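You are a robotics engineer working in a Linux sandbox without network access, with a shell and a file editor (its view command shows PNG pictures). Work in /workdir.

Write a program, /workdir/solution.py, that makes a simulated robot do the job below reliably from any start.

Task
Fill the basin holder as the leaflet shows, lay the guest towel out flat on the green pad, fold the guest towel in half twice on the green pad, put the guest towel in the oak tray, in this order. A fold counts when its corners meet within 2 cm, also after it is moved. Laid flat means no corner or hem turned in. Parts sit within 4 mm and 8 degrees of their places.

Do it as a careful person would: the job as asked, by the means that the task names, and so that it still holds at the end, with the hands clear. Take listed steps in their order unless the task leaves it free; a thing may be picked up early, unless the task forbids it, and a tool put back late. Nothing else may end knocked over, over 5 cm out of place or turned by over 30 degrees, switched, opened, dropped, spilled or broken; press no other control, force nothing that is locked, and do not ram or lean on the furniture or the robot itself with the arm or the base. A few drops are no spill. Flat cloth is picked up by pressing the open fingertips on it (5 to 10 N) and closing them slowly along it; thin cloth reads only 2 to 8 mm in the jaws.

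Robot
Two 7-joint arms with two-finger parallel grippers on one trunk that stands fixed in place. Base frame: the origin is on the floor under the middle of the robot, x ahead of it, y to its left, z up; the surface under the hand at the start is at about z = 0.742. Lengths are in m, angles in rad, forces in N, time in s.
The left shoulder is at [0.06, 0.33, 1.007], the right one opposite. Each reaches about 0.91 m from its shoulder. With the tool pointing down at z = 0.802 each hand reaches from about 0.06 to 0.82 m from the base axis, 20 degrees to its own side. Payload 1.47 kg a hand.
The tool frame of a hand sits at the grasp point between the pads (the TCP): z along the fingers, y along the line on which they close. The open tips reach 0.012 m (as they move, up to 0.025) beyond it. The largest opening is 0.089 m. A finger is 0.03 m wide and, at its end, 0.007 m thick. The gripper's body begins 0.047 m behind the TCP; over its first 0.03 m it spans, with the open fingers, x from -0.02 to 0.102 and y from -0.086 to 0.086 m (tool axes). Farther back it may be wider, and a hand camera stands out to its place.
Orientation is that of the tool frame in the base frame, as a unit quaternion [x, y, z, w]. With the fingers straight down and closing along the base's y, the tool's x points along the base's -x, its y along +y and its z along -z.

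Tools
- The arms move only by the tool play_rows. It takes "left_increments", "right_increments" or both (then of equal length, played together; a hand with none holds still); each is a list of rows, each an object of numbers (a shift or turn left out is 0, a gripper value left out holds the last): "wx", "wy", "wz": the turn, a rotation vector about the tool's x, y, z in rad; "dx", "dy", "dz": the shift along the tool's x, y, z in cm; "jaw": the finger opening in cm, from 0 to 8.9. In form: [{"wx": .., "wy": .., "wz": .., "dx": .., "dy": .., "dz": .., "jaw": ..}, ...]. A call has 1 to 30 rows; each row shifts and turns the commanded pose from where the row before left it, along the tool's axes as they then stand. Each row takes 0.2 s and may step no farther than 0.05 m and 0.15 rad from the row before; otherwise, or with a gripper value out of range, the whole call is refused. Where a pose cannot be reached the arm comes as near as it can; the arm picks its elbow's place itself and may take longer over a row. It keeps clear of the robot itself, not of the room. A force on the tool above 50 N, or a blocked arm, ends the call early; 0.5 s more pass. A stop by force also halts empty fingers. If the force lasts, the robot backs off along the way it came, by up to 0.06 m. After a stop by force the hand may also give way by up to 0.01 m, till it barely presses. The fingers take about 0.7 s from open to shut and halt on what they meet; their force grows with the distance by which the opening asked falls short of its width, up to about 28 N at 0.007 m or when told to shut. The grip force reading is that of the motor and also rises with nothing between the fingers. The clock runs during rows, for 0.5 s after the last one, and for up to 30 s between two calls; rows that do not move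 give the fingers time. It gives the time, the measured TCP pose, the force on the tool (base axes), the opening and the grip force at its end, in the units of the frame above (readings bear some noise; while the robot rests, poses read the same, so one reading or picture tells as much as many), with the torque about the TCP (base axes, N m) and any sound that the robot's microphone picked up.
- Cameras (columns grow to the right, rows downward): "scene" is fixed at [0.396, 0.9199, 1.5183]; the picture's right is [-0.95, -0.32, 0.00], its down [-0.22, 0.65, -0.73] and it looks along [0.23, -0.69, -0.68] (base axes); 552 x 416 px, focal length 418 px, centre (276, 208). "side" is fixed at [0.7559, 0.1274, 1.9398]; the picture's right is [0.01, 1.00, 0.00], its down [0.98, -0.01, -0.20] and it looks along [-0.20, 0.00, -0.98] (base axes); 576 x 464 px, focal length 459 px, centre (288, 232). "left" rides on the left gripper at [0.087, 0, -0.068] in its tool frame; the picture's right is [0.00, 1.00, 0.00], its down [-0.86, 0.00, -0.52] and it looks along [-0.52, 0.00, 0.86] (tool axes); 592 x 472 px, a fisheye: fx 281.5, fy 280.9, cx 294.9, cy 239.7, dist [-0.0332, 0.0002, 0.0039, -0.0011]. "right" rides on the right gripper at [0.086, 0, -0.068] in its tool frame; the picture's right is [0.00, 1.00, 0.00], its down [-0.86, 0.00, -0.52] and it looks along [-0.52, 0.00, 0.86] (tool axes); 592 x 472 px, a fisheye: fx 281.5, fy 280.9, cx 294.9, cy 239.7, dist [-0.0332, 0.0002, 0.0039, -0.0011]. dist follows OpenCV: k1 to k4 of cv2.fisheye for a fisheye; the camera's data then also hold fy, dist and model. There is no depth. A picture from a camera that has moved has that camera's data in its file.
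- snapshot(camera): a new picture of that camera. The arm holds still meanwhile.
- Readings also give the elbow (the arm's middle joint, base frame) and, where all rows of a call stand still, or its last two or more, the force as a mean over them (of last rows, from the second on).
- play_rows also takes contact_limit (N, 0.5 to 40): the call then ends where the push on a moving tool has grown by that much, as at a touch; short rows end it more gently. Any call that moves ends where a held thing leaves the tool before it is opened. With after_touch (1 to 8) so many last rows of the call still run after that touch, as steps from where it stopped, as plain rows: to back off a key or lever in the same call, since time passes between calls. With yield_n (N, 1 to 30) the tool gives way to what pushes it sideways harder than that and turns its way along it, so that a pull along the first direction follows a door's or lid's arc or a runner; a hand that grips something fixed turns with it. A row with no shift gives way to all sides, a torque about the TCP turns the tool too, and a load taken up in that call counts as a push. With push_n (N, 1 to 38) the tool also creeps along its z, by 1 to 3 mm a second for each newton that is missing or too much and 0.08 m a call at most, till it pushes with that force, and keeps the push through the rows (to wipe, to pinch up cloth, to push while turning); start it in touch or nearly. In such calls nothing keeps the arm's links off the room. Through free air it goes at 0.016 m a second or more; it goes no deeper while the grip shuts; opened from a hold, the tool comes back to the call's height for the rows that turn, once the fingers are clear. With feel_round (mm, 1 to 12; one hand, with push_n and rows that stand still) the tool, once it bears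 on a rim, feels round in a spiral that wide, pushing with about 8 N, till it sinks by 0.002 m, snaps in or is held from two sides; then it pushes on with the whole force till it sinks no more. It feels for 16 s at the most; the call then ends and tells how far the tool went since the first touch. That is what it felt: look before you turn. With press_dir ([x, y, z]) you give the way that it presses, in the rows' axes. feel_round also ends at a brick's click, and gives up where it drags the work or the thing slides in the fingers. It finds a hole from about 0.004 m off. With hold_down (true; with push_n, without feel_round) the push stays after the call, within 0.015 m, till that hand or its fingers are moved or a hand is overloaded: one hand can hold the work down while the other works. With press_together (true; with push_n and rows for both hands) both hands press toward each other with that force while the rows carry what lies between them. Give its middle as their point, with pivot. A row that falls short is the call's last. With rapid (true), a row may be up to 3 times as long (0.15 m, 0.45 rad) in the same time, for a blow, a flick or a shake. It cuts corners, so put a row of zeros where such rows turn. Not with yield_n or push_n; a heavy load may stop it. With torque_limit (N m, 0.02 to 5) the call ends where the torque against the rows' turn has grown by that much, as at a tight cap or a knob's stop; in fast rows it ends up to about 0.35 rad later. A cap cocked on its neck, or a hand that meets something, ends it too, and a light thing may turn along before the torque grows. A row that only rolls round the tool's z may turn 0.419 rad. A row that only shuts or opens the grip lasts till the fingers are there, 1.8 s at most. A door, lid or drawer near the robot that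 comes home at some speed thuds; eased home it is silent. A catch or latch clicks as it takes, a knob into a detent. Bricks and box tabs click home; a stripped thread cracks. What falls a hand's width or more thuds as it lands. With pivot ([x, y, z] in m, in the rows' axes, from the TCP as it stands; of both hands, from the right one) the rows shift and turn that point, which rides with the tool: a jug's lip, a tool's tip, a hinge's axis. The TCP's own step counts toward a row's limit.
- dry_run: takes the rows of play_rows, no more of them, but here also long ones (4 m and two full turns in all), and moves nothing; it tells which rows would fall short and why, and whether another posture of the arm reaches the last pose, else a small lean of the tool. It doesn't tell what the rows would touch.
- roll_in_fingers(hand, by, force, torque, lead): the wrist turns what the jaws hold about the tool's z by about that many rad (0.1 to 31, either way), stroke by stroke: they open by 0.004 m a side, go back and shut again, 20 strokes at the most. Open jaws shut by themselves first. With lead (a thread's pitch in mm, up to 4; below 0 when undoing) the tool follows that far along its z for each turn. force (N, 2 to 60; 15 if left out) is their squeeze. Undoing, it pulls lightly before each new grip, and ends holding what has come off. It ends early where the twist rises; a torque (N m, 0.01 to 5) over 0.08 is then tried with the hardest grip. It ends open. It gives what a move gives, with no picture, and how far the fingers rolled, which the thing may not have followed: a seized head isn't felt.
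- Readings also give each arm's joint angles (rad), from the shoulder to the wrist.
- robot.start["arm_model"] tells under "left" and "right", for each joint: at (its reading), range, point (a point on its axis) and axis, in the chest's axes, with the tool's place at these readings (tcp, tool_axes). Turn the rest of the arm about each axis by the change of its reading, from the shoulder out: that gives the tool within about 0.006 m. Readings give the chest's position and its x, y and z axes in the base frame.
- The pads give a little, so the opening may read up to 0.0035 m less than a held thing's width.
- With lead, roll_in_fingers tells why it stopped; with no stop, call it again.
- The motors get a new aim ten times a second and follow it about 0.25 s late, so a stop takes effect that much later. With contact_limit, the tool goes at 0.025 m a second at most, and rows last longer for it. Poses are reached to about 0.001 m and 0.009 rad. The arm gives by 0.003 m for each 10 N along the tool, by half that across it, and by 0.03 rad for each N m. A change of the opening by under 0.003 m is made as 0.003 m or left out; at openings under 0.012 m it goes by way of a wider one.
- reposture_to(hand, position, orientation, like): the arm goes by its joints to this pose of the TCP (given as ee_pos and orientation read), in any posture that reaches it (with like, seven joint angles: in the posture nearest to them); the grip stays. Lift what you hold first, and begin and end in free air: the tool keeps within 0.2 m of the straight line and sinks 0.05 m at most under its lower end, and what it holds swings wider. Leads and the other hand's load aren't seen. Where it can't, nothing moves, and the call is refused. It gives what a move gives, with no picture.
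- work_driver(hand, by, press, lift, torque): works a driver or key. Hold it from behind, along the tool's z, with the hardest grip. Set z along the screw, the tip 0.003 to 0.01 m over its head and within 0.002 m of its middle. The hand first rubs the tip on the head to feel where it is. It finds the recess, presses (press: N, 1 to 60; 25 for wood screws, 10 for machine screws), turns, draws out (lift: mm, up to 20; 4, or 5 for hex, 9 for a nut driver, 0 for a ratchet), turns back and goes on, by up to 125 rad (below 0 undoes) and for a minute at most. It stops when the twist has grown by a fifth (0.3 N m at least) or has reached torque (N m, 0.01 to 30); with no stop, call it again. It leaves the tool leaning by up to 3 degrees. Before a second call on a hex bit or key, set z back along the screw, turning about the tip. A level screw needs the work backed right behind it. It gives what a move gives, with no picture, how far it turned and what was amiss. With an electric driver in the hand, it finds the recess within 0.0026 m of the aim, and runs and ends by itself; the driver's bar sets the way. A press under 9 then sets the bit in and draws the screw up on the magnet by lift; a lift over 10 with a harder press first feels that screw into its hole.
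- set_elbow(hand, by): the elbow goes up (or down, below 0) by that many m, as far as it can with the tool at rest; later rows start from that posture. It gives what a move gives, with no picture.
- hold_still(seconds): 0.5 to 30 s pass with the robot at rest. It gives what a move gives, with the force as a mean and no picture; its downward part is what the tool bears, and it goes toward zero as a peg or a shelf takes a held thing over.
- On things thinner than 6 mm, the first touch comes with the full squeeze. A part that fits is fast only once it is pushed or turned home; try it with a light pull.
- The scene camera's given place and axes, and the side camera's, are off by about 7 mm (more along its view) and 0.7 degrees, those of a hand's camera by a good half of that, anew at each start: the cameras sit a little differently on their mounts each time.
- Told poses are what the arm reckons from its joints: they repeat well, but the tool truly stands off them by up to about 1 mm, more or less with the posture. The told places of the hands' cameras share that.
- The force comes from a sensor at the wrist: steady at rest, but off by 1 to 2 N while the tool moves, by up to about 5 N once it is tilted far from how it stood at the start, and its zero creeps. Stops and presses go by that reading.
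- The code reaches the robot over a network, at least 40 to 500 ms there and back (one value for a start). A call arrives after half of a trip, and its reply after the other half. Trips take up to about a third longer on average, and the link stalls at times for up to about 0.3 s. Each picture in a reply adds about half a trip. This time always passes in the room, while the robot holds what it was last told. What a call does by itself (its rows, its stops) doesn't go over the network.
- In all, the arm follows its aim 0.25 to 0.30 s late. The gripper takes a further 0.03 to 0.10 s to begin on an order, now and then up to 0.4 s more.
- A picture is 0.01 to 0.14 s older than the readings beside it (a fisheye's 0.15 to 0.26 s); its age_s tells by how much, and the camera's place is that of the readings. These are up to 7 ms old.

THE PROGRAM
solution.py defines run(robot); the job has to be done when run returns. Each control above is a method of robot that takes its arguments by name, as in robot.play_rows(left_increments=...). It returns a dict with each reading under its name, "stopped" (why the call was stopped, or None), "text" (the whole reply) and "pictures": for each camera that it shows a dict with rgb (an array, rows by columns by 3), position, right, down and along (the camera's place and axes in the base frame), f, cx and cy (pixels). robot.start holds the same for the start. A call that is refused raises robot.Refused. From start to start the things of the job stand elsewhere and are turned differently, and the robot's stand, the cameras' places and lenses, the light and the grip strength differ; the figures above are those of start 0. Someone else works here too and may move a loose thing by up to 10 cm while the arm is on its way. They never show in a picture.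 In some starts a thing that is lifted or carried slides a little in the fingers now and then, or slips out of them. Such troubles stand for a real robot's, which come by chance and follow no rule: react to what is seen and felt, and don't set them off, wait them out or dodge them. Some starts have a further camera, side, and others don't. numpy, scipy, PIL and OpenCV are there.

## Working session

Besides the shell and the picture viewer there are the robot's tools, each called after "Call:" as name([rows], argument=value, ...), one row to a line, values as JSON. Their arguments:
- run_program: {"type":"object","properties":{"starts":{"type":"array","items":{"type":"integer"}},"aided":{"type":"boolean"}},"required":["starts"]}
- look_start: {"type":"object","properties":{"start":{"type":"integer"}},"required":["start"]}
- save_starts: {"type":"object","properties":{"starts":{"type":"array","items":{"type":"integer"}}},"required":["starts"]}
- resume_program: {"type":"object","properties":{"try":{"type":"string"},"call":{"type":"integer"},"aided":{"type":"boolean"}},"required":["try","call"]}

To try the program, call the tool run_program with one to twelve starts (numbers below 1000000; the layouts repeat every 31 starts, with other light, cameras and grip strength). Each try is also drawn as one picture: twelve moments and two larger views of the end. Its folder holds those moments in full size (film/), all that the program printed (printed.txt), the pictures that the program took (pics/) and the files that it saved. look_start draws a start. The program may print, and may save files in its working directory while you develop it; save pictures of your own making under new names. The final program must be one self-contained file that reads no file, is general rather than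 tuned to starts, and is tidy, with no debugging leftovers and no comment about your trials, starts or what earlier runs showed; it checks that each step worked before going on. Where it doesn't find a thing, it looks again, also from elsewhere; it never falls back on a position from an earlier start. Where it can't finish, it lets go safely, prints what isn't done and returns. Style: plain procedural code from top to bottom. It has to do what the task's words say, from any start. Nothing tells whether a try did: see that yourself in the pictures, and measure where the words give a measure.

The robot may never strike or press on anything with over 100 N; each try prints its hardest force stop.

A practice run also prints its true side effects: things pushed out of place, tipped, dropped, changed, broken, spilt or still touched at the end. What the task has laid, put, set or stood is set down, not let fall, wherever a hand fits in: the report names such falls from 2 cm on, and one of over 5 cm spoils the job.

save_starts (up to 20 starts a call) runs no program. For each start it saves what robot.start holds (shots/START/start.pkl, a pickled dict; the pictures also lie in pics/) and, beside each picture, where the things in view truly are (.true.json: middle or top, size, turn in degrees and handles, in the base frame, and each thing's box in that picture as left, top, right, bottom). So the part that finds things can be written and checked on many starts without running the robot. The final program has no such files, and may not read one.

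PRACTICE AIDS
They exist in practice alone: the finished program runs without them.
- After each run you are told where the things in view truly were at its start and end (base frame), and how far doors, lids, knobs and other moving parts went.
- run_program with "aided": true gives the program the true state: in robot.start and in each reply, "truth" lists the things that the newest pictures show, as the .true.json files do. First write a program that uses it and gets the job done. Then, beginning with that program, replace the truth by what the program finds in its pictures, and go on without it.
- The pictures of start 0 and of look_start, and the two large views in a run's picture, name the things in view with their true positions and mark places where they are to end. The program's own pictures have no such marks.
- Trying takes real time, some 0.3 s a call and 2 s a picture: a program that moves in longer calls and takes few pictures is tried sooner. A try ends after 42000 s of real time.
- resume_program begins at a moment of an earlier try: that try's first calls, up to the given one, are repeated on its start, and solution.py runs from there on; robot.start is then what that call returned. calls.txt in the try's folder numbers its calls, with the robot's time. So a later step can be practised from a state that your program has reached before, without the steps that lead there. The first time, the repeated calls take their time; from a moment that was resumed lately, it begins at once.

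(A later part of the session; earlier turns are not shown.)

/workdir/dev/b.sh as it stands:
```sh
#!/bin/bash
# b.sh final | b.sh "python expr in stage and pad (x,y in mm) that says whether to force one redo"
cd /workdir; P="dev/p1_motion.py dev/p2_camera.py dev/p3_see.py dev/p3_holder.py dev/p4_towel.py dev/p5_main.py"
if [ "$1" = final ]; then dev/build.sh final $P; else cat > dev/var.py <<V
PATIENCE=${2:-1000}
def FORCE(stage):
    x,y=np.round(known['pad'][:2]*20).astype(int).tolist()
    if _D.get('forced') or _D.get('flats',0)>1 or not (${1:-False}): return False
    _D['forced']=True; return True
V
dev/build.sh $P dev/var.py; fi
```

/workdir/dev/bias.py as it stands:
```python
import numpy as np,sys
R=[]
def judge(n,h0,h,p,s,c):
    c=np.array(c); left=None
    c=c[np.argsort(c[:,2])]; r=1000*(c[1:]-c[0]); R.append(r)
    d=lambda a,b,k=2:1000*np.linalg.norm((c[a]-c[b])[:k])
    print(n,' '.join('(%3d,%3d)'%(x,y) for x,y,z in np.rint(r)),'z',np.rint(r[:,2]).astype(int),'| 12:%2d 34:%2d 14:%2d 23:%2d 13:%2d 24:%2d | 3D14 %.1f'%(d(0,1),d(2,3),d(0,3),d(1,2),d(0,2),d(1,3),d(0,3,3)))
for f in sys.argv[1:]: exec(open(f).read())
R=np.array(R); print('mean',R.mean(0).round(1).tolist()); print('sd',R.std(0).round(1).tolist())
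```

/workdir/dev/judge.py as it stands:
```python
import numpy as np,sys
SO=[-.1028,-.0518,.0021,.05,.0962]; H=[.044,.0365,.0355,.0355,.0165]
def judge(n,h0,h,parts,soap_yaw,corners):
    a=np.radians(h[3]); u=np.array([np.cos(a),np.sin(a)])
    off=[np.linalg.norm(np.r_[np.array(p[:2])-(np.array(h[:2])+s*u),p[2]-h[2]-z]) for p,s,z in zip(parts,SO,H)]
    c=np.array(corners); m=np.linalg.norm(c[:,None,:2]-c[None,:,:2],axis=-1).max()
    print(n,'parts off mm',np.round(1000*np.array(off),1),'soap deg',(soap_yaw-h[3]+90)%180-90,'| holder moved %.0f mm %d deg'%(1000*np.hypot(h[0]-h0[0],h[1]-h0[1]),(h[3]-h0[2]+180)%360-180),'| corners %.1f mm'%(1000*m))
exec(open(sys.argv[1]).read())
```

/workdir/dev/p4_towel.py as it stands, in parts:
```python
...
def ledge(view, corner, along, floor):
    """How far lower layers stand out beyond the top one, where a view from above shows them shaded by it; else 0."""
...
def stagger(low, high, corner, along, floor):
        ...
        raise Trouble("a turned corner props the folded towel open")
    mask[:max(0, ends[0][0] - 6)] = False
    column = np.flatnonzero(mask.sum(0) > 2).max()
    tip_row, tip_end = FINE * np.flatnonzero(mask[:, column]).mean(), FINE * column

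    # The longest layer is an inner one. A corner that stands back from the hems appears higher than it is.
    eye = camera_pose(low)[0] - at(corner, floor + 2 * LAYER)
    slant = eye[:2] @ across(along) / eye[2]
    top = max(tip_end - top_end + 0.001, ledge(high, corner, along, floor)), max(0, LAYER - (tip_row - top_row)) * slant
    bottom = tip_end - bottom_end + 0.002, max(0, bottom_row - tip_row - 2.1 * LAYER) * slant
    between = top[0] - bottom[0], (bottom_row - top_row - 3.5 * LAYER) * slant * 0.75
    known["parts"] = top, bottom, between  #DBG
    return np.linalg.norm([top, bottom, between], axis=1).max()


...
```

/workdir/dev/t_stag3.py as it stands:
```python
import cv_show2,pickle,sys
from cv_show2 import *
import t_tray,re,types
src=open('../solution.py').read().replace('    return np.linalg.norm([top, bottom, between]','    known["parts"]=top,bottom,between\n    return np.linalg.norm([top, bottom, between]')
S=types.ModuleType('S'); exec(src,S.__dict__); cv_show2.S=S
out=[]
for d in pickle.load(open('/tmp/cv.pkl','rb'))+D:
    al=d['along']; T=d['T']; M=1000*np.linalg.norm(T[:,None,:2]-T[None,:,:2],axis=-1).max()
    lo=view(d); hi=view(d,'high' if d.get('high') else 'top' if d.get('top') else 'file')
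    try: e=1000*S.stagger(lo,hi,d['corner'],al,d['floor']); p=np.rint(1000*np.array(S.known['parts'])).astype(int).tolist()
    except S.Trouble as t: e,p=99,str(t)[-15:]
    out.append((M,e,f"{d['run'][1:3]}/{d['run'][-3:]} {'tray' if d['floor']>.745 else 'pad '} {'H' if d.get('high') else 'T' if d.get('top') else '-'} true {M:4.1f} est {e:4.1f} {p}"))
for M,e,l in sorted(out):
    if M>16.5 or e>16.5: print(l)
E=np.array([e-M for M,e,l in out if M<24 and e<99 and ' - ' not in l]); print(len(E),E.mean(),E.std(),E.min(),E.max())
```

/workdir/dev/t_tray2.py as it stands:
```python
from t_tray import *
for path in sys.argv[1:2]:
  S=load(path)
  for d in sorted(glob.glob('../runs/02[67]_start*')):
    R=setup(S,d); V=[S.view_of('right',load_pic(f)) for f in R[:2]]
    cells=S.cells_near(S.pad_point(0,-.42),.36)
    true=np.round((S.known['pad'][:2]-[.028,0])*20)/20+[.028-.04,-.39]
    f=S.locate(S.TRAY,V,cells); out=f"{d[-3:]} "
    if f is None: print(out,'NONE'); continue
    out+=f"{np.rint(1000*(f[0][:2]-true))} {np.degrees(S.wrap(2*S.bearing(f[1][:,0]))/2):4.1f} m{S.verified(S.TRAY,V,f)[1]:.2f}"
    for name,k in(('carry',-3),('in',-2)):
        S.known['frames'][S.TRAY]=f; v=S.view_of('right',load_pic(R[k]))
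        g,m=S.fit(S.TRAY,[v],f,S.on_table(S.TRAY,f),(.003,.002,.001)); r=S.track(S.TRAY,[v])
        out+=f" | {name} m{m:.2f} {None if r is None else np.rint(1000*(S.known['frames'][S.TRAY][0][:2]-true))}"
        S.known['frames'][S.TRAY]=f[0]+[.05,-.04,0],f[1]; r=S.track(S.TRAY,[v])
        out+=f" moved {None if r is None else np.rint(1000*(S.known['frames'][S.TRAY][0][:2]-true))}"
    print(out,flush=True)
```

```bash
cd /workdir/dev; python3 - <<'E'
p='p4_towel.py'; s=open(p).read()
def rep(a,b):
    global s
    assert s.count(a)==1,(s.count(a),a)
    s=s.replace(a,b)
rep('top = max(tip_end - top_end, ledge(high, corner, along, floor)), max(','top = max(tip_end - top_end + 0.001, ledge(high, corner, along, floor)), max(')
rep('bottom = tip_end - bottom_end + 0.001,','bottom = tip_end - bottom_end + 0.002,')
open(p,'w').write(s)
E
./b.sh final; python3 t_stag3.py | tail -1
sed -i 's/r=S.track(S.TRAY,\[v\])/r=S.track_tray(v)/g; s/g,m=S.fit(S.TRAY,\[v\],/g,m=S.fit(S.TRAY,[dict(v,free=v["free"]\&~S.ndimage.binary_dilation(S.towel_colour(v),iterations=3))],/' t_tray2.py; python3 t_tray2.py ../solution.py; python3 lint.py
```

```text
1925 solution.py
54 -0.7724595124869473 2.154967894295719 -6.526297590440441 3.0532486816104374
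310 [-1.  1.] -0.2 m0.89 | carry m0.99 [3. 1.] moved [3. 1.] | in m0.96 [-1.  1.] moved [15.  1.]
312 [-1.  0.] -0.1 m0.97 | carry m0.99 [4. 1.] moved [4. 1.] | in m0.99 [-1.  0.] moved [15.  0.]
314 [-1. -1.]  0.1 m0.92 | carry m0.98 [ 3. -0.] moved [ 3. -0.] | in m0.90 [-0. -0.] moved [16. -0.]
316 [-0. -0.] -0.0 m0.86 | carry m0.96 [ 4. -1.] moved [ 4. -1.] | in m0.89 [ 0. -1.] moved [16. -1.]
320 [-1. -0.] -0.1 m0.95 | carry m0.97 [3. 0.] moved [3. 0.] | in m0.98 [-1. -0.] moved [15. -0.]
321 [-1.  0.] -0.2 m0.96 | carry m0.91 [-1.  2.] moved [ 4. 13.] | in m0.97 [-2.  0.] moved [14.  0.]
324 [-0.  1.]  0.1 m0.95 | carry m0.96 [5. 1.] moved [5. 1.] | in m0.98 [0. 1.] moved [16.  1.]
325 [-2.  1.] -0.2 m0.94 | carry m0.92 [-1.  2.] moved [4. 2.] | in m0.97 [-2.  1.] moved [14.  1.]
327 [-1.  1.]  0.3 m0.86 | carry m0.98 [4. 2.] moved [4. 2.] | in m0.93 [-0.  2.] moved [14.  2.]
332 [ 0. -0.]  0.1 m0.96 | carry m0.97 [5. 1.] moved [5. 1.] | in m0.97 [ 0. -0.] moved [17. -0.]
337 [-0.  1.] -0.0 m0.95 | carry m0.98 [4. 2.] moved [4. 2.] | in m0.95 [-1.  1.] moved [-1.  1.]
338 [-0.  0.]  0.0 m0.88 | carry m0.99 [5. 1.] moved [5. 1.] | in m0.96 [0. 0.] moved [16.  0.]
311 [-3.  0.] -0.3 m0.98 | carry m0.98 [2. 1.] moved [2. 1.] | in m0.98 [-3.  0.] moved [13.  0.]
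313 [-1. -1.]  0.1 m0.98 | carry m0.95 [ 3. -1.] moved [ 3. -1.] | in m0.95 [-0. -1.] moved [15. -1.]
315 [-1. -0.] -0.1 m0.94 | carry m0.99 [4. 0.] moved [4. 0.] | in m0.93 [-0. -0.] moved [16. -0.]
317 [2. 0.]  0.1 m0.95 | carry m0.99 [7. 2.] moved [7. 2.] | in m0.99 [ 2. -0.] moved [12. -0.]
319 [-2.  0.] -0.1 m0.95 | carry m0.99 [3. 0.] moved [3. 0.] | in m0.98 [-1.  1.] moved [14.  0.]
322 [-1.  0.] -0.1 m0.97 | carry m0.94 [2. 1.] moved [2. 1.] | in m0.97 [-1.  0.] moved [14.  0.]
323 [-0.  0.] -0.1 m0.90 | carry m0.98 [4. 1.] moved [4. 1.] | in m0.95 [-0.  0.] moved [15.  0.]
330 [-1. -1.] -0.1 m0.90 | carry m0.98 [-2.  8.] moved [ 48. -16.] | in m0.97 [-3.  0.] moved [-7.  0.]
333 [-1.  1.]  0.1 m0.96 | carry m0.75 [ 4. -0.] moved [4. 5.] | in m0.92 [0. 5.] moved [16.  5.]
334 [-1.  0.] -0.2 m0.95 | carry m0.99 [3. 1.] moved [ 3. 13.] | in m0.99 [-1.  0.] moved [15.  0.]
336 [ 1. -1.]  0.0 m0.85 | carry m0.98 [5. 1.] moved None | in m0.96 [ 0. -1.] moved [18. -1.]
340 [-0. -1.]  0.1 m0.95 | carry m0.94 [4. 0.] moved [ 4. 12.] | in m0.96 [-0. -1.] moved [16. -1.]
unused []
```

```bash
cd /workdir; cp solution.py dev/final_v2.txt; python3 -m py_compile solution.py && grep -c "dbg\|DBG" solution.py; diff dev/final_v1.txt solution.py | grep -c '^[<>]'
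```

```text
0
103
```

Call:
run_program(starts=[361,364,342,350,349,357,359,360,362,366,370,352])

```text
start 361: the program ran to its end; ended at 593 s after 323 calls; force stops 0; side effects: none; picture: runs/028_start361/film.png
truly, at the start (base frame, m): basin holder middle [0.598, 0.315, 0.757], turned 15.0 degrees; toothbrush tube middle [0.638, 0.453, 0.79], turned -104.0 degrees; tooth beaker middle [0.692, 0.594, 0.783], turned 15.0 degrees; mouthwash bottle middle [0.517, 0.599, 0.782], turned -99.0 degrees; hand cream bottle middle [0.561, 0.465, 0.782], turned 51.0 degrees; wrapped soap middle [0.71, 0.483, 0.762], turned 104.0 degrees; guest towel middle [0.72, 0.039, 0.766], its own corners [[0.606, 0.023, 0.745], [0.708, -0.039, 0.746], [0.874, -0.02, 0.752], [0.627, 0.03, 0.809]], 23% lying open; green pad top [0.678, 0.05, 0.742], turned -90.0 degrees; towel tray top [0.638, -0.34, 0.746], turned -90.0 degrees
truly, at the end (base frame, m): basin holder middle [0.599, 0.315, 0.757], turned 17.0 degrees; toothbrush tube middle [0.501, 0.287, 0.8], turned -118.0 degrees; tooth beaker middle [0.549, 0.302, 0.793], turned -12.0 degrees; mouthwash bottle middle [0.601, 0.317, 0.791], turned -111.0 degrees; hand cream bottle middle [0.647, 0.331, 0.791], turned 37.0 degrees; wrapped soap middle [0.691, 0.344, 0.772], turned -164.0 degrees; guest towel middle [0.638, -0.324, 0.757], its own corners [[0.739, -0.266, 0.749], [0.748, -0.265, 0.755], [0.75, -0.269, 0.76], [0.738, -0.264, 0.767]], 27% lying open; green pad top [0.678, 0.05, 0.742], turned -90.0 degrees; towel tray top [0.638, -0.34, 0.746], turned -90.0 degrees; oak tray middle [0.638, -0.34, 0.754], turned -90.0 degrees
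All done.

start 364: the program ran to its end; ended at 470 s after 261 calls; force stops 0; side effects: none; picture: runs/028_start364/film.png
truly, at the start (base frame, m): basin holder middle [0.744, 0.213, 0.757], turned -122.0 degrees; toothbrush tube middle [0.758, 0.409, 0.79], turned -102.0 degrees; tooth beaker middle [0.524, 0.329, 0.783], turned -84.0 degrees; mouthwash bottle middle [0.618, 0.431, 0.782], turned 108.0 degrees; hand cream bottle middle [0.522, 0.416, 0.782], turned 158.0 degrees; wrapped soap middle [0.676, 0.389, 0.762], turned -154.0 degrees; guest towel middle [0.674, -0.084, 0.764], its own corners [[0.568, -0.053, 0.745], [0.645, -0.155, 0.746], [0.785, -0.215, 0.745], [0.586, -0.071, 0.809]], 27% lying open; green pad top [0.678, -0.05, 0.742], turned -90.0 degrees; towel tray top [0.638, -0.44, 0.746], turned -90.0 degrees; oak tray middle [0.638, -0.44, 0.754], turned -90.0 degrees
truly, at the end (base frame, m): basin holder middle [0.743, 0.213, 0.757], turned -121.0 degrees; toothbrush tube middle [0.795, 0.302, 0.799], turned -102.0 degrees; tooth beaker middle [0.769, 0.258, 0.792], turned -68.0 degrees; mouthwash bottle middle [0.742, 0.211, 0.791], turned 156.0 degrees; hand cream bottle middle [0.718, 0.171, 0.792], turned -169.0 degrees; wrapped soap middle [0.693, 0.131, 0.774], turned -121.0 degrees; guest towel middle [0.633, -0.455, 0.758], its own corners [[0.739, -0.407, 0.749], [0.741, -0.407, 0.754], [0.748, -0.389, 0.75], [0.735, -0.403, 0.767]], 29% lying open; green pad top [0.678, -0.05, 0.742], turned -90.0 degrees; towel tray top [0.638, -0.44, 0.746], turned -90.0 degrees; oak tray middle [0.638, -0.44, 0.754], turned -90.0 degrees
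All done.

start 342: the program ran to its end; ended at 492 s after 234 calls; force stops 0; side effects: none; picture: runs/028_start342/film.png
truly, at the start (base frame, m): basin holder middle [0.63, 0.32, 0.755], turned 174.0 degrees; toothbrush tube middle [0.857, 0.379, 0.79], turned -126.0 degrees; tooth beaker middle [0.556, 0.471, 0.783], turned -85.0 degrees; mouthwash bottle middle [0.7, 0.47, 0.782], turned -135.0 degrees; hand cream bottle middle [0.476, 0.45, 0.782], turned -165.0 degrees; wrapped soap middle [0.637, 0.478, 0.762], turned 85.0 degrees; guest towel middle [0.626, -0.018, 0.764], its own corners [[0.511, -0.042, 0.745], [0.615, -0.096, 0.745], [0.759, -0.117, 0.745], [0.531, -0.035, 0.787]], 26% lying open; green pad top [0.678, 0.0, 0.742], turned -90.0 degrees; towel tray top [0.638, -0.39, 0.746], turned -90.0 degrees; oak tray middle [0.638, -0.39, 0.754], turned -90.0 degrees
truly, at the end (base frame, m): basin holder middle [0.631, 0.32, 0.755], turned 173.0 degrees; toothbrush tube middle [0.733, 0.307, 0.798], turned -37.0 degrees; tooth beaker middle [0.683, 0.314, 0.791], turned -101.0 degrees; mouthwash bottle middle [0.629, 0.32, 0.789], turned -151.0 degrees; hand cream bottle middle [0.581, 0.326, 0.789], turned -179.0 degrees; wrapped soap middle [0.535, 0.333, 0.77], turned -8.0 degrees; guest towel middle [0.632, -0.39, 0.758], its own corners [[0.732, -0.327, 0.749], [0.736, -0.326, 0.755], [0.743, -0.332, 0.759], [0.73, -0.328, 0.766]], 26% lying open; green pad top [0.678, 0.0, 0.742], turned -90.0 degrees; towel tray top [0.638, -0.39, 0.746], turned -90.0 degrees; oak tray middle [0.638, -0.39, 0.754], turned -90.0 degrees
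All done.

start 350: the program ran to its end; ended at 647 s after 297 calls; force stops 0; side effects: none; picture: runs/028_start350/film.png
truly, at the start (base frame, m): basin holder middle [0.5, 0.264, 0.757], turned 123.0 degrees; toothbrush tube middle [0.625, 0.421, 0.79], turned -63.0 degrees; tooth beaker middle [0.349, 0.56, 0.783], turned -66.0 degrees; mouthwash bottle middle [0.559, 0.491, 0.782], turned 5.0 degrees; hand cream bottle middle [0.454, 0.49, 0.782], turned -164.0 degrees; wrapped soap middle [0.64, 0.348, 0.762], turned 43.0 degrees; guest towel middle [0.58, 0.021, 0.765], its own corners [[0.476, -0.04, 0.745], [0.575, -0.056, 0.751], [0.727, -0.049, 0.749], [0.499, -0.013, 0.798]], 26% lying open; green pad top [0.528, 0.0, 0.742], turned -90.0 degrees; towel tray top [0.488, -0.39, 0.746], turned -90.0 degrees
truly, at the end (base frame, m): basin holder middle [0.471, 0.23, 0.757], turned 142.0 degrees; toothbrush tube middle [0.552, 0.168, 0.8], turned -29.0 degrees; tooth beaker middle [0.512, 0.199, 0.793], turned 13.0 degrees; mouthwash bottle middle [0.469, 0.232, 0.791], turned 127.0 degrees; hand cream bottle middle [0.431, 0.262, 0.791], turned 166.0 degrees; wrapped soap middle [0.395, 0.29, 0.772], turned -38.0 degrees; guest towel middle [0.481, -0.391, 0.757], its own corners [[0.586, -0.332, 0.749], [0.593, -0.335, 0.753], [0.594, -0.338, 0.759], [0.582, -0.334, 0.769]], 26% lying open; green pad top [0.528, 0.0, 0.742], turned -90.0 degrees; towel tray top [0.488, -0.39, 0.746], turned -90.0 degrees; oak tray middle [0.488, -0.39, 0.754], turned -90.0 degrees; basin set leaflet middle [0.81, 0.558, 0.873], turned -91.0 degrees
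Trying again, as the fingers missed the tooth beaker
Trying again, as the holder is no longer where it was
All done.

start 349: the program ran to its end; ended at 559 s after 270 calls; force stops 0; side effects: none; picture: runs/028_start349/film.png
truly, at the start (base frame, m): basin holder middle [0.449, 0.217, 0.755], turned 0.0 degrees; toothbrush tube middle [0.631, 0.192, 0.79], turned -115.0 degrees; tooth beaker middle [0.461, 0.441, 0.783], turned 71.0 degrees; mouthwash bottle middle [0.627, 0.249, 0.782], turned -95.0 degrees; hand cream bottle middle [0.32, 0.389, 0.782], turned -141.0 degrees; wrapped soap middle [0.545, 0.356, 0.762], turned -64.0 degrees; guest towel middle [0.501, -0.134, 0.763], its own corners [[0.4, -0.196, 0.745], [0.505, -0.213, 0.749], [0.654, -0.214, 0.745], [0.421, -0.173, 0.798]], 27% lying open; green pad top [0.528, -0.1, 0.742], turned -90.0 degrees; towel tray top [0.488, -0.49, 0.746], turned -90.0 degrees
truly, at the end (base frame, m): basin holder middle [0.449, 0.216, 0.755], turned 0.0 degrees; toothbrush tube middle [0.346, 0.216, 0.798], turned -86.0 degrees; tooth beaker middle [0.398, 0.216, 0.791], turned 41.0 degrees; mouthwash bottle middle [0.451, 0.215, 0.789], turned -79.0 degrees; hand cream bottle middle [0.499, 0.216, 0.789], turned -172.0 degrees; wrapped soap middle [0.545, 0.216, 0.77], turned 0.0 degrees; guest towel middle [0.484, -0.497, 0.758], its own corners [[0.582, -0.433, 0.765], [0.599, -0.438, 0.758], [0.591, -0.447, 0.755], [0.591, -0.44, 0.749]], 28% lying open; green pad top [0.528, -0.1, 0.742], turned -90.0 degrees; towel tray top [0.488, -0.49, 0.746], turned -90.0 degrees; oak tray middle [0.488, -0.49, 0.754], turned -90.0 degrees
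Trying again, as the towel shows no side corner
All done.

start 357: the program ran to its end; ended at 485 s after 238 calls; force stops 0; side effects: none; picture: runs/028_start357/film.png
truly, at the start (base frame, m): basin holder middle [0.487, 0.376, 0.755], turned 169.0 degrees; toothbrush tube middle [0.742, 0.298, 0.79], turned -118.0 degrees; tooth beaker middle [0.516, 0.526, 0.783], turned 95.0 degrees; mouthwash bottle middle [0.663, 0.332, 0.782], turned -37.0 degrees; hand cream bottle middle [0.7, 0.453, 0.782], turned -178.0 degrees; wrapped soap middle [0.732, 0.384, 0.762], turned 84.0 degrees; guest towel middle [0.595, -0.053, 0.765], its own corners [[0.478, -0.033, 0.745], [0.563, -0.124, 0.745], [0.707, -0.17, 0.745], [0.496, -0.054, 0.779]], 26% lying open; green pad top [0.578, 0.0, 0.742], turned -90.0 degrees; towel tray top [0.538, -0.39, 0.746], turned -90.0 degrees; oak tray middle [0.538, -0.39, 0.754], turned -90.0 degrees
truly, at the end (base frame, m): basin holder middle [0.489, 0.375, 0.755], turned 169.0 degrees; toothbrush tube middle [0.589, 0.356, 0.798], turned -43.0 degrees; tooth beaker middle [0.54, 0.365, 0.791], turned 81.0 degrees; mouthwash bottle middle [0.487, 0.375, 0.789], turned 128.0 degrees; hand cream bottle middle [0.44, 0.384, 0.789], turned 168.0 degrees; wrapped soap middle [0.394, 0.393, 0.77], turned -11.0 degrees; guest towel middle [0.53, -0.392, 0.758], its own corners [[0.636, -0.336, 0.749], [0.644, -0.342, 0.752], [0.643, -0.339, 0.757], [0.635, -0.338, 0.765]], 26% lying open; green pad top [0.578, 0.0, 0.742], turned -90.0 degrees; towel tray top [0.538, -0.39, 0.746], turned -90.0 degrees; oak tray middle [0.538, -0.39, 0.754], turned -90.0 degrees
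All done.

start 359: the program ran to its end; ended at 769 s after 363 calls; force stops 0; side effects: none; picture: runs/028_start359/film.png
truly, at the start (base frame, m): basin holder middle [0.591, 0.255, 0.756], turned 12.0 degrees; toothbrush tube middle [0.772, 0.254, 0.79], turned -96.0 degrees; tooth beaker middle [0.635, 0.411, 0.783], turned -116.0 degrees; mouthwash bottle middle [0.923, 0.13, 0.782], turned 163.0 degrees; hand cream bottle middle [0.487, 0.401, 0.782], turned 160.0 degrees; wrapped soap middle [0.832, 0.308, 0.762], turned -28.0 degrees; guest towel middle [0.637, -0.066, 0.765], its own corners [[0.518, -0.054, 0.745], [0.61, -0.137, 0.745], [0.759, -0.184, 0.745], [0.541, -0.064, 0.789]], 27% lying open; green pad top [0.628, -0.05, 0.742], turned -90.0 degrees; towel tray top [0.588, -0.44, 0.746], turned -90.0 degrees; oak tray middle [0.588, -0.44, 0.754], turned -90.0 degrees
truly, at the end (base frame, m): basin holder middle [0.59, 0.255, 0.756], turned 12.0 degrees; toothbrush tube middle [0.49, 0.235, 0.799], turned -113.0 degrees; tooth beaker middle [0.54, 0.245, 0.792], turned -146.0 degrees; mouthwash bottle middle [0.593, 0.257, 0.791], turned 104.0 degrees; hand cream bottle middle [0.64, 0.266, 0.79], turned 145.0 degrees; wrapped soap middle [0.684, 0.275, 0.771], turned -168.0 degrees; guest towel middle [0.58, -0.444, 0.758], its own corners [[0.682, -0.382, 0.749], [0.689, -0.382, 0.754], [0.69, -0.387, 0.76], [0.68, -0.386, 0.767]], 27% lying open; green pad top [0.628, -0.05, 0.742], turned -90.0 degrees; towel tray top [0.588, -0.44, 0.746], turned -90.0 degrees; oak tray middle [0.588, -0.44, 0.754], turned -90.0 degrees
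Trying again, as the towel shows no side corner
All done.

start 360: the program ran to its end; ended at 414 s after 239 calls; force stops 0; side effects: none; picture: runs/028_start360/film.png
truly, at the start (base frame, m): basin holder middle [0.633, 0.42, 0.755], turned 95.0 degrees; toothbrush tube middle [0.669, 0.208, 0.79], turned -112.0 degrees; tooth beaker middle [0.462, 0.415, 0.783], turned 83.0 degrees; mouthwash bottle middle [0.781, 0.233, 0.782], turned -68.0 degrees; hand cream bottle middle [0.616, 0.199, 0.782], turned -146.0 degrees; wrapped soap middle [0.724, 0.232, 0.762], turned 175.0 degrees; guest towel middle [0.604, -0.027, 0.764], its own corners [[0.491, -0.037, 0.745], [0.589, -0.102, 0.745], [0.704, -0.155, 0.745], [0.519, -0.04, 0.809]], 26% lying open; green pad top [0.628, -0.1, 0.742], turned -90.0 degrees; towel tray top [0.588, -0.49, 0.746], turned -90.0 degrees
truly, at the end (base frame, m): basin holder middle [0.633, 0.42, 0.755], turned 94.0 degrees; toothbrush tube middle [0.64, 0.317, 0.798], turned -83.0 degrees; tooth beaker middle [0.636, 0.369, 0.791], turned 129.0 degrees; mouthwash bottle middle [0.633, 0.423, 0.789], turned 37.0 degrees; hand cream bottle middle [0.63, 0.469, 0.789], turned 169.0 degrees; wrapped soap middle [0.627, 0.515, 0.77], turned 94.0 degrees; guest towel middle [0.58, -0.494, 0.758], its own corners [[0.685, -0.438, 0.749], [0.69, -0.439, 0.754], [0.692, -0.438, 0.76], [0.682, -0.43, 0.766]], 27% lying open; green pad top [0.628, -0.1, 0.742], turned -90.0 degrees; towel tray top [0.588, -0.49, 0.746], turned -90.0 degrees; oak tray middle [0.588, -0.49, 0.754], turned -90.0 degrees
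All done.

start 362: the program ran to its end; ended at 408 s after 232 calls; force stops 0; side effects: none; picture: runs/028_start362/film.png
truly, at the start (base frame, m): basin holder middle [0.492, 0.318, 0.755], turned 3.0 degrees; toothbrush tube middle [0.663, 0.258, 0.79], turned -125.0 degrees; tooth beaker middle [0.387, 0.416, 0.783], turned 160.0 degrees; mouthwash bottle middle [0.64, 0.471, 0.782], turned 65.0 degrees; hand cream bottle middle [0.566, 0.402, 0.782], turned 62.0 degrees; wrapped soap middle [0.703, 0.413, 0.762], turned -143.0 degrees; guest towel middle [0.595, 0.007, 0.764], its own corners [[0.491, 0.034, 0.745], [0.562, -0.062, 0.745], [0.69, -0.133, 0.745], [0.502, 0.023, 0.801]], 26% lying open; green pad top [0.578, -0.05, 0.742], turned -90.0 degrees; towel tray top [0.538, -0.44, 0.746], turned -90.0 degrees; basin set leaflet middle [0.903, 0.486, 0.873], turned -77.0 degrees
truly, at the end (base frame, m): basin holder middle [0.493, 0.317, 0.755], turned 2.0 degrees; toothbrush tube middle [0.39, 0.312, 0.798], turned -125.0 degrees; tooth beaker middle [0.442, 0.314, 0.791], turned 145.0 degrees; mouthwash bottle middle [0.496, 0.317, 0.789], turned 52.0 degrees; hand cream bottle middle [0.544, 0.319, 0.789], turned 2.0 degrees; wrapped soap middle [0.589, 0.321, 0.77], turned -178.0 degrees; guest towel middle [0.531, -0.447, 0.758], its own corners [[0.634, -0.388, 0.749], [0.639, -0.389, 0.754], [0.644, -0.385, 0.76], [0.63, -0.385, 0.767]], 26% lying open; green pad top [0.578, -0.05, 0.742], turned -90.0 degrees; towel tray top [0.538, -0.44, 0.746], turned -90.0 degrees; oak tray middle [0.538, -0.44, 0.754], turned -90.0 degrees
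All done.

start 366: the program ran to its end; ended at 445 s after 253 calls; force stops 0; side effects: none; picture: runs/028_start366/film.png
truly, at the start (base frame, m): basin holder middle [0.493, 0.244, 0.755], turned -1.0 degrees; toothbrush tube middle [0.569, 0.31, 0.79], turned -70.0 degrees; tooth beaker middle [0.372, 0.418, 0.783], turned -104.0 degrees; mouthwash bottle middle [0.668, 0.228, 0.782], turned 60.0 degrees; hand cream bottle middle [0.411, 0.319, 0.782], turned -98.0 degrees; wrapped soap middle [0.803, 0.098, 0.762], turned -52.0 degrees; guest towel middle [0.484, -0.116, 0.764], its own corners [[0.38, -0.168, 0.745], [0.47, -0.193, 0.753], [0.604, -0.22, 0.745], [0.404, -0.141, 0.803]], 26% lying open; green pad top [0.528, -0.1, 0.742], turned -90.0 degrees; towel tray top [0.488, -0.49, 0.746], turned -90.0 degrees; oak tray middle [0.488, -0.49, 0.754], turned -90.0 degrees
truly, at the end (base frame, m): basin holder middle [0.494, 0.242, 0.755], turned 0.0 degrees; toothbrush tube middle [0.391, 0.242, 0.798], turned -85.0 degrees; tooth beaker middle [0.443, 0.242, 0.791], turned -134.0 degrees; mouthwash bottle middle [0.496, 0.242, 0.789], turned 76.0 degrees; hand cream bottle middle [0.544, 0.241, 0.789], turned 172.0 degrees; wrapped soap middle [0.591, 0.241, 0.77], turned 0.0 degrees; guest towel middle [0.48, -0.502, 0.758], its own corners [[0.581, -0.44, 0.749], [0.586, -0.443, 0.753], [0.589, -0.436, 0.758], [0.582, -0.438, 0.766]], 27% lying open; green pad top [0.528, -0.1, 0.742], turned -90.0 degrees; towel tray top [0.488, -0.49, 0.746], turned -90.0 degrees; oak tray middle [0.488, -0.49, 0.754], turned -90.0 degrees; basin set leaflet middle [0.836, 0.449, 0.873], turned -96.0 degrees
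All done.

start 370: the program ran to its end; ended at 519 s after 254 calls; force stops 0; side effects: none; picture: runs/028_start370/film.png
truly, at the start (base frame, m): basin holder middle [0.51, 0.282, 0.755], turned 2.0 degrees; toothbrush tube middle [0.657, 0.358, 0.79], turned -116.0 degrees; tooth beaker middle [0.56, 0.418, 0.783], turned -57.0 degrees; mouthwash bottle middle [0.758, 0.255, 0.782], turned -55.0 degrees; hand cream bottle middle [0.463, 0.44, 0.782], turned -62.0 degrees; wrapped soap middle [0.674, 0.273, 0.762], turned -57.0 degrees; guest towel middle [0.589, -0.011, 0.764], its own corners [[0.481, -0.047, 0.745], [0.581, -0.09, 0.745], [0.741, -0.1, 0.745], [0.492, -0.032, 0.791]], 27% lying open; green pad top [0.578, -0.05, 0.742], turned -90.0 degrees; towel tray top [0.538, -0.44, 0.746], turned -90.0 degrees
truly, at the end (base frame, m): basin holder middle [0.51, 0.282, 0.755], turned 2.0 degrees; toothbrush tube middle [0.408, 0.279, 0.798], turned -131.0 degrees; tooth beaker middle [0.459, 0.28, 0.791], turned -75.0 degrees; mouthwash bottle middle [0.512, 0.282, 0.789], turned -56.0 degrees; hand cream bottle middle [0.562, 0.284, 0.789], turned -80.0 degrees; wrapped soap middle [0.607, 0.286, 0.77], turned 2.0 degrees; guest towel middle [0.541, -0.445, 0.758], its own corners [[0.642, -0.397, 0.749], [0.648, -0.392, 0.754], [0.654, -0.383, 0.757], [0.644, -0.383, 0.765]], 28% lying open; green pad top [0.578, -0.05, 0.742], turned -90.0 degrees; towel tray top [0.538, -0.44, 0.746], turned -90.0 degrees; oak tray middle [0.538, -0.44, 0.754], turned -90.0 degrees
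Trying again, as the hand cream bottle slid down in the fingers
All done.

start 352: the program ran to its end; ended at 336 s after 156 calls; force stops 0; side effects: none; picture: runs/028_start352/film.png
truly, at the start (base frame, m): basin holder middle [0.504, 0.355, 0.755], turned -174.0 degrees; toothbrush tube middle [0.718, 0.491, 0.79], turned -90.0 degrees; tooth beaker middle [0.518, 0.509, 0.783], turned 89.0 degrees; mouthwash bottle middle [0.617, 0.542, 0.782], turned -160.0 degrees; hand cream bottle middle [0.449, 0.499, 0.782], turned 149.0 degrees; wrapped soap middle [0.672, 0.343, 0.762], turned 22.0 degrees; guest towel middle [0.594, 0.037, 0.765], its own corners [[0.483, 0.002, 0.745], [0.587, -0.043, 0.745], [0.739, -0.045, 0.745], [0.503, 0.016, 0.791]], 25% lying open; green pad top [0.578, 0.05, 0.742], turned -90.0 degrees; towel tray top [0.538, -0.34, 0.746], turned -90.0 degrees; oak tray middle [0.538, -0.34, 0.754], turned -90.0 degrees
truly, at the end (base frame, m): basin holder middle [0.504, 0.355, 0.755], turned -174.0 degrees; toothbrush tube middle [0.606, 0.366, 0.798], turned 165.0 degrees; tooth beaker middle [0.478, 0.439, 0.766], turned 123.0 degrees; mouthwash bottle middle [0.617, 0.542, 0.782], turned -160.0 degrees; hand cream bottle middle [0.449, 0.498, 0.782], turned 147.0 degrees; wrapped soap middle [0.672, 0.343, 0.762], turned 22.0 degrees; guest towel middle [0.594, 0.037, 0.765], its own corners [[0.483, 0.002, 0.745], [0.587, -0.043, 0.745], [0.739, -0.045, 0.745], [0.503, 0.016, 0.791]], 25% lying open; green pad top [0.578, 0.05, 0.742], turned -90.0 degrees; towel tray top [0.538, -0.34, 0.746], turned -90.0 degrees; oak tray middle [0.538, -0.34, 0.754], turned -90.0 degrees
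Trying again, as a move was cut short: stopped in row 5 (left hand): the held thing left the tool; the commanded pose is now the measured one
Trying again, as there is no way to grip the tooth beaker
Trying again, as there is no way to grip the tooth beaker
Trying again, as there is no way to grip the tooth beaker
Trying again, as there is no way to grip the tooth beaker
Trying again, as there is no way to grip the tooth beaker
Trying again, as there is no way to grip the tooth beaker
Trying again, as there is no way to grip the tooth beaker
Trying again, as there is no way to grip the tooth beaker
Trying again, as there is no way to grip the tooth beaker
Trying again, as there is no way to grip the tooth beaker
Trying again, as there is no way to grip the tooth beaker
Trying again, as there is no way to grip the tooth beaker
Trying again, as there is no way to grip the tooth beaker
Trying again, as there is no way to grip the tooth beaker
Trying again, as there is no way to grip the tooth beaker
Trying again, as there is no way to grip the tooth beaker
Stopping, as not all parts could be put in the holder
Not done: fill the basin holder, lay the towel flat, fold the towel twice, put the towel in the tray
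```

```bash
cd /workdir; cat > dev/r028.txt <<'E'
judge(361,(.598,.315,15),(.599,.315,.757,17),[(.501,.287,.8),(.549,.302,.793),(.601,.317,.791),(.647,.331,.791),(.691,.344,.772)],-164,[[0.739,-0.266,0.749],[0.748,-0.265,0.755],[0.75,-0.269,0.76],[0.738,-0.264,0.767]])
judge(364,(.744,.213,-122),(.743,.213,.757,-121),[(.795,.302,.799),(.769,.258,.792),(.742,.211,.791),(.718,.171,.792),(.693,.131,.774)],-121,[[0.739,-0.407,0.749],[0.741,-0.407,0.754],[0.748,-0.389,0.75],[0.735,-0.403,0.767]])
judge(342,(.63,.32,174),(.631,.32,.755,173),[(.733,.307,.798),(.683,.314,.791),(.629,.32,.789),(.581,.326,.789),(.535,.333,.77)],-8,[[0.732,-0.327,0.749],[0.736,-0.326,0.755],[0.743,-0.332,0.759],[0.73,-0.328,0.766]])
judge(350,(.5,.264,123),(.471,.23,.757,142),[(.552,.168,.8),(.512,.199,.793),(.469,.232,.791),(.431,.262,.791),(.395,.29,.772)],-38,[[0.586,-0.332,0.749],[0.593,-0.335,0.753],[0.594,-0.338,0.759],[0.582,-0.334,0.769]])
judge(349,(.449,.217,0),(.449,.216,.755,0),[(.346,.216,.798),(.398,.216,.791),(.451,.215,.789),(.499,.216,.789),(.545,.216,.77)],0,[[0.582,-0.433,0.765],[0.599,-0.438,0.758],[0.591,-0.447,0.755],[0.591,-0.44,0.749]])
judge(357,(.487,.376,169),(.489,.375,.755,169),[(.589,.356,.798),(.54,.365,.791),(.487,.375,.789),(.44,.384,.789),(.394,.393,.77)],-11,[[0.636,-0.336,0.749],[0.644,-0.342,0.752],[0.643,-0.339,0.757],[0.635,-0.338,0.765]])
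judge(359,(.591,.255,12),(.59,.255,.756,12),[(.49,.235,.799),(.54,.245,.792),(.593,.257,.791),(.64,.266,.79),(.684,.275,.771)],-168,[[0.682,-0.382,0.749],[0.689,-0.382,0.754],[0.69,-0.387,0.76],[0.68,-0.386,0.767]])
judge(360,(.633,.42,95),(.633,.42,.755,94),[(.64,.317,.798),(.636,.369,.791),(.633,.423,.789),(.63,.469,.789),(.627,.515,.77)],94,[[0.685,-0.438,0.749],[0.69,-0.439,0.754],[0.692,-0.438,0.76],[0.682,-0.43,0.766]])
judge(362,(.492,.318,3),(.493,.317,.755,2),[(.39,.312,.798),(.442,.314,.791),(.496,.317,.789),(.544,.319,.789),(.589,.321,.77)],-178,[[0.634,-0.388,0.749],[0.639,-0.389,0.754],[0.644,-0.385,0.76],[0.63,-0.385,0.767]])
judge(366,(.493,.244,-1),(.494,.242,.755,0),[(.391,.242,.798),(.443,.242,.791),(.496,.242,.789),(.544,.241,.789),(.591,.241,.77)],0,[[0.581,-0.44,0.749],[0.586,-0.443,0.753],[0.589,-0.436,0.758],[0.582,-0.438,0.766]])
judge(370,(.51,.282,2),(.51,.282,.755,2),[(.408,.279,.798),(.459,.28,.791),(.512,.282,.789),(.562,.284,.789),(.607,.286,.77)],2,[[0.642,-0.397,0.749],[0.648,-0.392,0.754],[0.654,-0.383,0.757],[0.644,-0.383,0.765]])
E
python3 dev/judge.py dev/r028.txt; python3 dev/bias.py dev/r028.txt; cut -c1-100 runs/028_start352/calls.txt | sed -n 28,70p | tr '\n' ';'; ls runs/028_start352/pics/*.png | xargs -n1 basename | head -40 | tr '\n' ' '
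```

```text
361 parts off mm [2.3 2.3 2.  2.  1.7] soap deg -1 | holder moved 1 mm 2 deg | corners 13.0 mm
364 parts off mm [2.4 1.8 1.5 1.2 0.8] soap deg 0 | holder moved 1 mm 1 deg | corners 20.1 mm
342 parts off mm [1.1 0.8 1.5 1.5 2. ] soap deg -1 | holder moved 1 mm -1 deg | corners 13.6 mm
350 parts off mm [1.6 1.  1.7 2.  1.7] soap deg 0 | holder moved 45 mm 19 deg | corners 12.6 mm
349 parts off mm [1.  0.9 1.8 1.5 1.5] soap deg 0 | holder moved 1 mm 0 deg | corners 17.7 mm
357 parts off mm [1.5 0.5 1.6 1.6 1.6] soap deg 0 | holder moved 2 mm 0 deg | corners 10.0 mm
359 parts off mm [1.8 1.1 1.9 2.  1.5] soap deg 0 | holder moved 1 mm 0 deg | corners 10.0 mm
360 parts off mm [1.1 1.  1.8 1.8 1.9] soap deg 0 | holder moved 0 mm -1 deg | corners 12.8 mm
362 parts off mm [1.8 1.5 1.8 1.8 1.6] soap deg 0 | holder moved 1 mm -1 deg | corners 14.0 mm
366 parts off mm [1.  0.9 1.5 1.8 2. ] soap deg 0 | holder moved 2 mm 1 deg | corners 8.9 mm
370 parts off mm [1.4 0.9 1.5 2.5 1.8] soap deg 0 | holder moved 0 mm 0 deg | corners 18.4 mm
361 (  9,  1) ( 11, -3) ( -1,  2) z [ 6 11 18] | 12: 9 34:13 14: 2 23: 4 13:11 24:10 | 3D14 18.1
364 (  9, 18) (  2,  0) ( -4,  4) z [ 1  5 18] | 12:20 34: 7 14: 5 23:19 13: 2 24:19 | 3D14 18.9
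342 (  4,  1) ( 11, -5) ( -2, -1) z [ 6 10 17] | 12: 4 34:13 14: 2 23: 9 13:12 24: 6 | 3D14 17.1
350 (  7, -3) (  8, -6) ( -4, -2) z [ 4 10 20] | 12: 7 34:12 14: 4 23: 3 13:10 24:11 | 3D14 20.5
349 (  0, -7) (  8,  2) ( -9,  7) z [ 6  9 16] | 12: 7 34:17 14:11 23:12 13: 8 24:16 | 3D14 19.6
357 (  8, -6) (  7, -3) ( -1, -2) z [ 3  8 16] | 12:10 34: 8 14: 2 23: 3 13: 7 24: 9 | 3D14 16.2
359 (  7,  0) (  8, -5) ( -2, -4) z [ 5 11 18] | 12: 6 34:10 14: 4 23: 5 13: 9 24: 9 | 3D14 18.5
360 (  5, -1) (  7,  0) ( -3,  8) z [ 5 11 17] | 12: 5 34:12 14: 8 23: 2 13: 6 24:12 | 3D14 19.0
362 (  5, -1) ( 10,  3) ( -4,  3) z [ 5 11 18] | 12: 5 34:14 14: 5 23: 6 13:10 24: 9 | 3D14 18.7
366 (  5, -3) (  8,  4) (  1,  2) z [ 4  9 17] | 12: 5 34: 7 14: 2 23: 7 13: 8 24: 6 | 3D14 17.1
370 (  6,  5) ( 12, 14) (  2, 14) z [ 5  8 16] | 12: 7 34:10 14:14 23:10 13:18 24: 9 | 3D14 21.4
mean [[5.9, 0.4, 4.5], [8.4, 0.1, 9.4], [-2.5, 2.8, 17.4]]
sd [[2.5, 6.4, 1.4], [2.6, 5.5, 1.8], [2.8, 5.0, 1.1]]
28 65.3 s play_rows;29 66.6 s play_rows;30 68.8 s play_rows;31 69.2 s snapshot;32 73.8 s play_rows;33 74.2 s snapshot;34 75.8 s play_rows;35 77.1 s play_rows;36 79.7 s play_rows;37 81.8 s play_rows;38 83.6 s play_rows;39 85.3 s play_rows;40 86.7 s play_rows;41 88.0 s play_rows;42 90.6 s play_rows;43 91.0 s snapshot;44 93.8 s play_rows;45 94.2 s snapshot;46 97.5 s play_rows;47 97.9 s snapshot;48 102.7 s play_rows;49 105.8 s play_rows;50 106.2 s snapshot;51 109.0 s play_rows;52 109.4 s snapshot;53 112.8 s play_rows;54 113.1 s snapshot;55 117.7 s play_rows;56 120.9 s play_rows;57 121.3 s snapshot;58 124.1 s play_rows;59 124.5 s snapshot;60 127.8 s play_rows;61 128.2 s snapshot;62 132.8 s play_rows;63 136.0 s play_rows;64 136.4 s snapshot;65 139.2 s play_rows;66 139.6 s snapshot;67 142.9 s play_rows;68 143.3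 s snapshot;69 147.6 s play_rows;70 150.7 s play_rows;000_left.png 000_right.png 000_scene.png 000_side.png 005_left.png 006_right.png 009_left.png 010_right.png 014_left.png 016_left.png 019_left.png 022_left.png 031_left.png 040_left.png 042_left.png 056_left.png 058_left.png 061_left.png 065_left.png 067_left.png 070_left.png 074_left.png 076_left.png 079_left.png 083_left.png 085_left.png 087_left.png 091_left.png 094_left.png 096_left.png 101_left.png 103_left.png 106_left.png 110_left.png 112_left.png 114_left.png 118_left.png 120_left.png 122_left.png 126_left.png xargs: basename: terminated by signal 13
```

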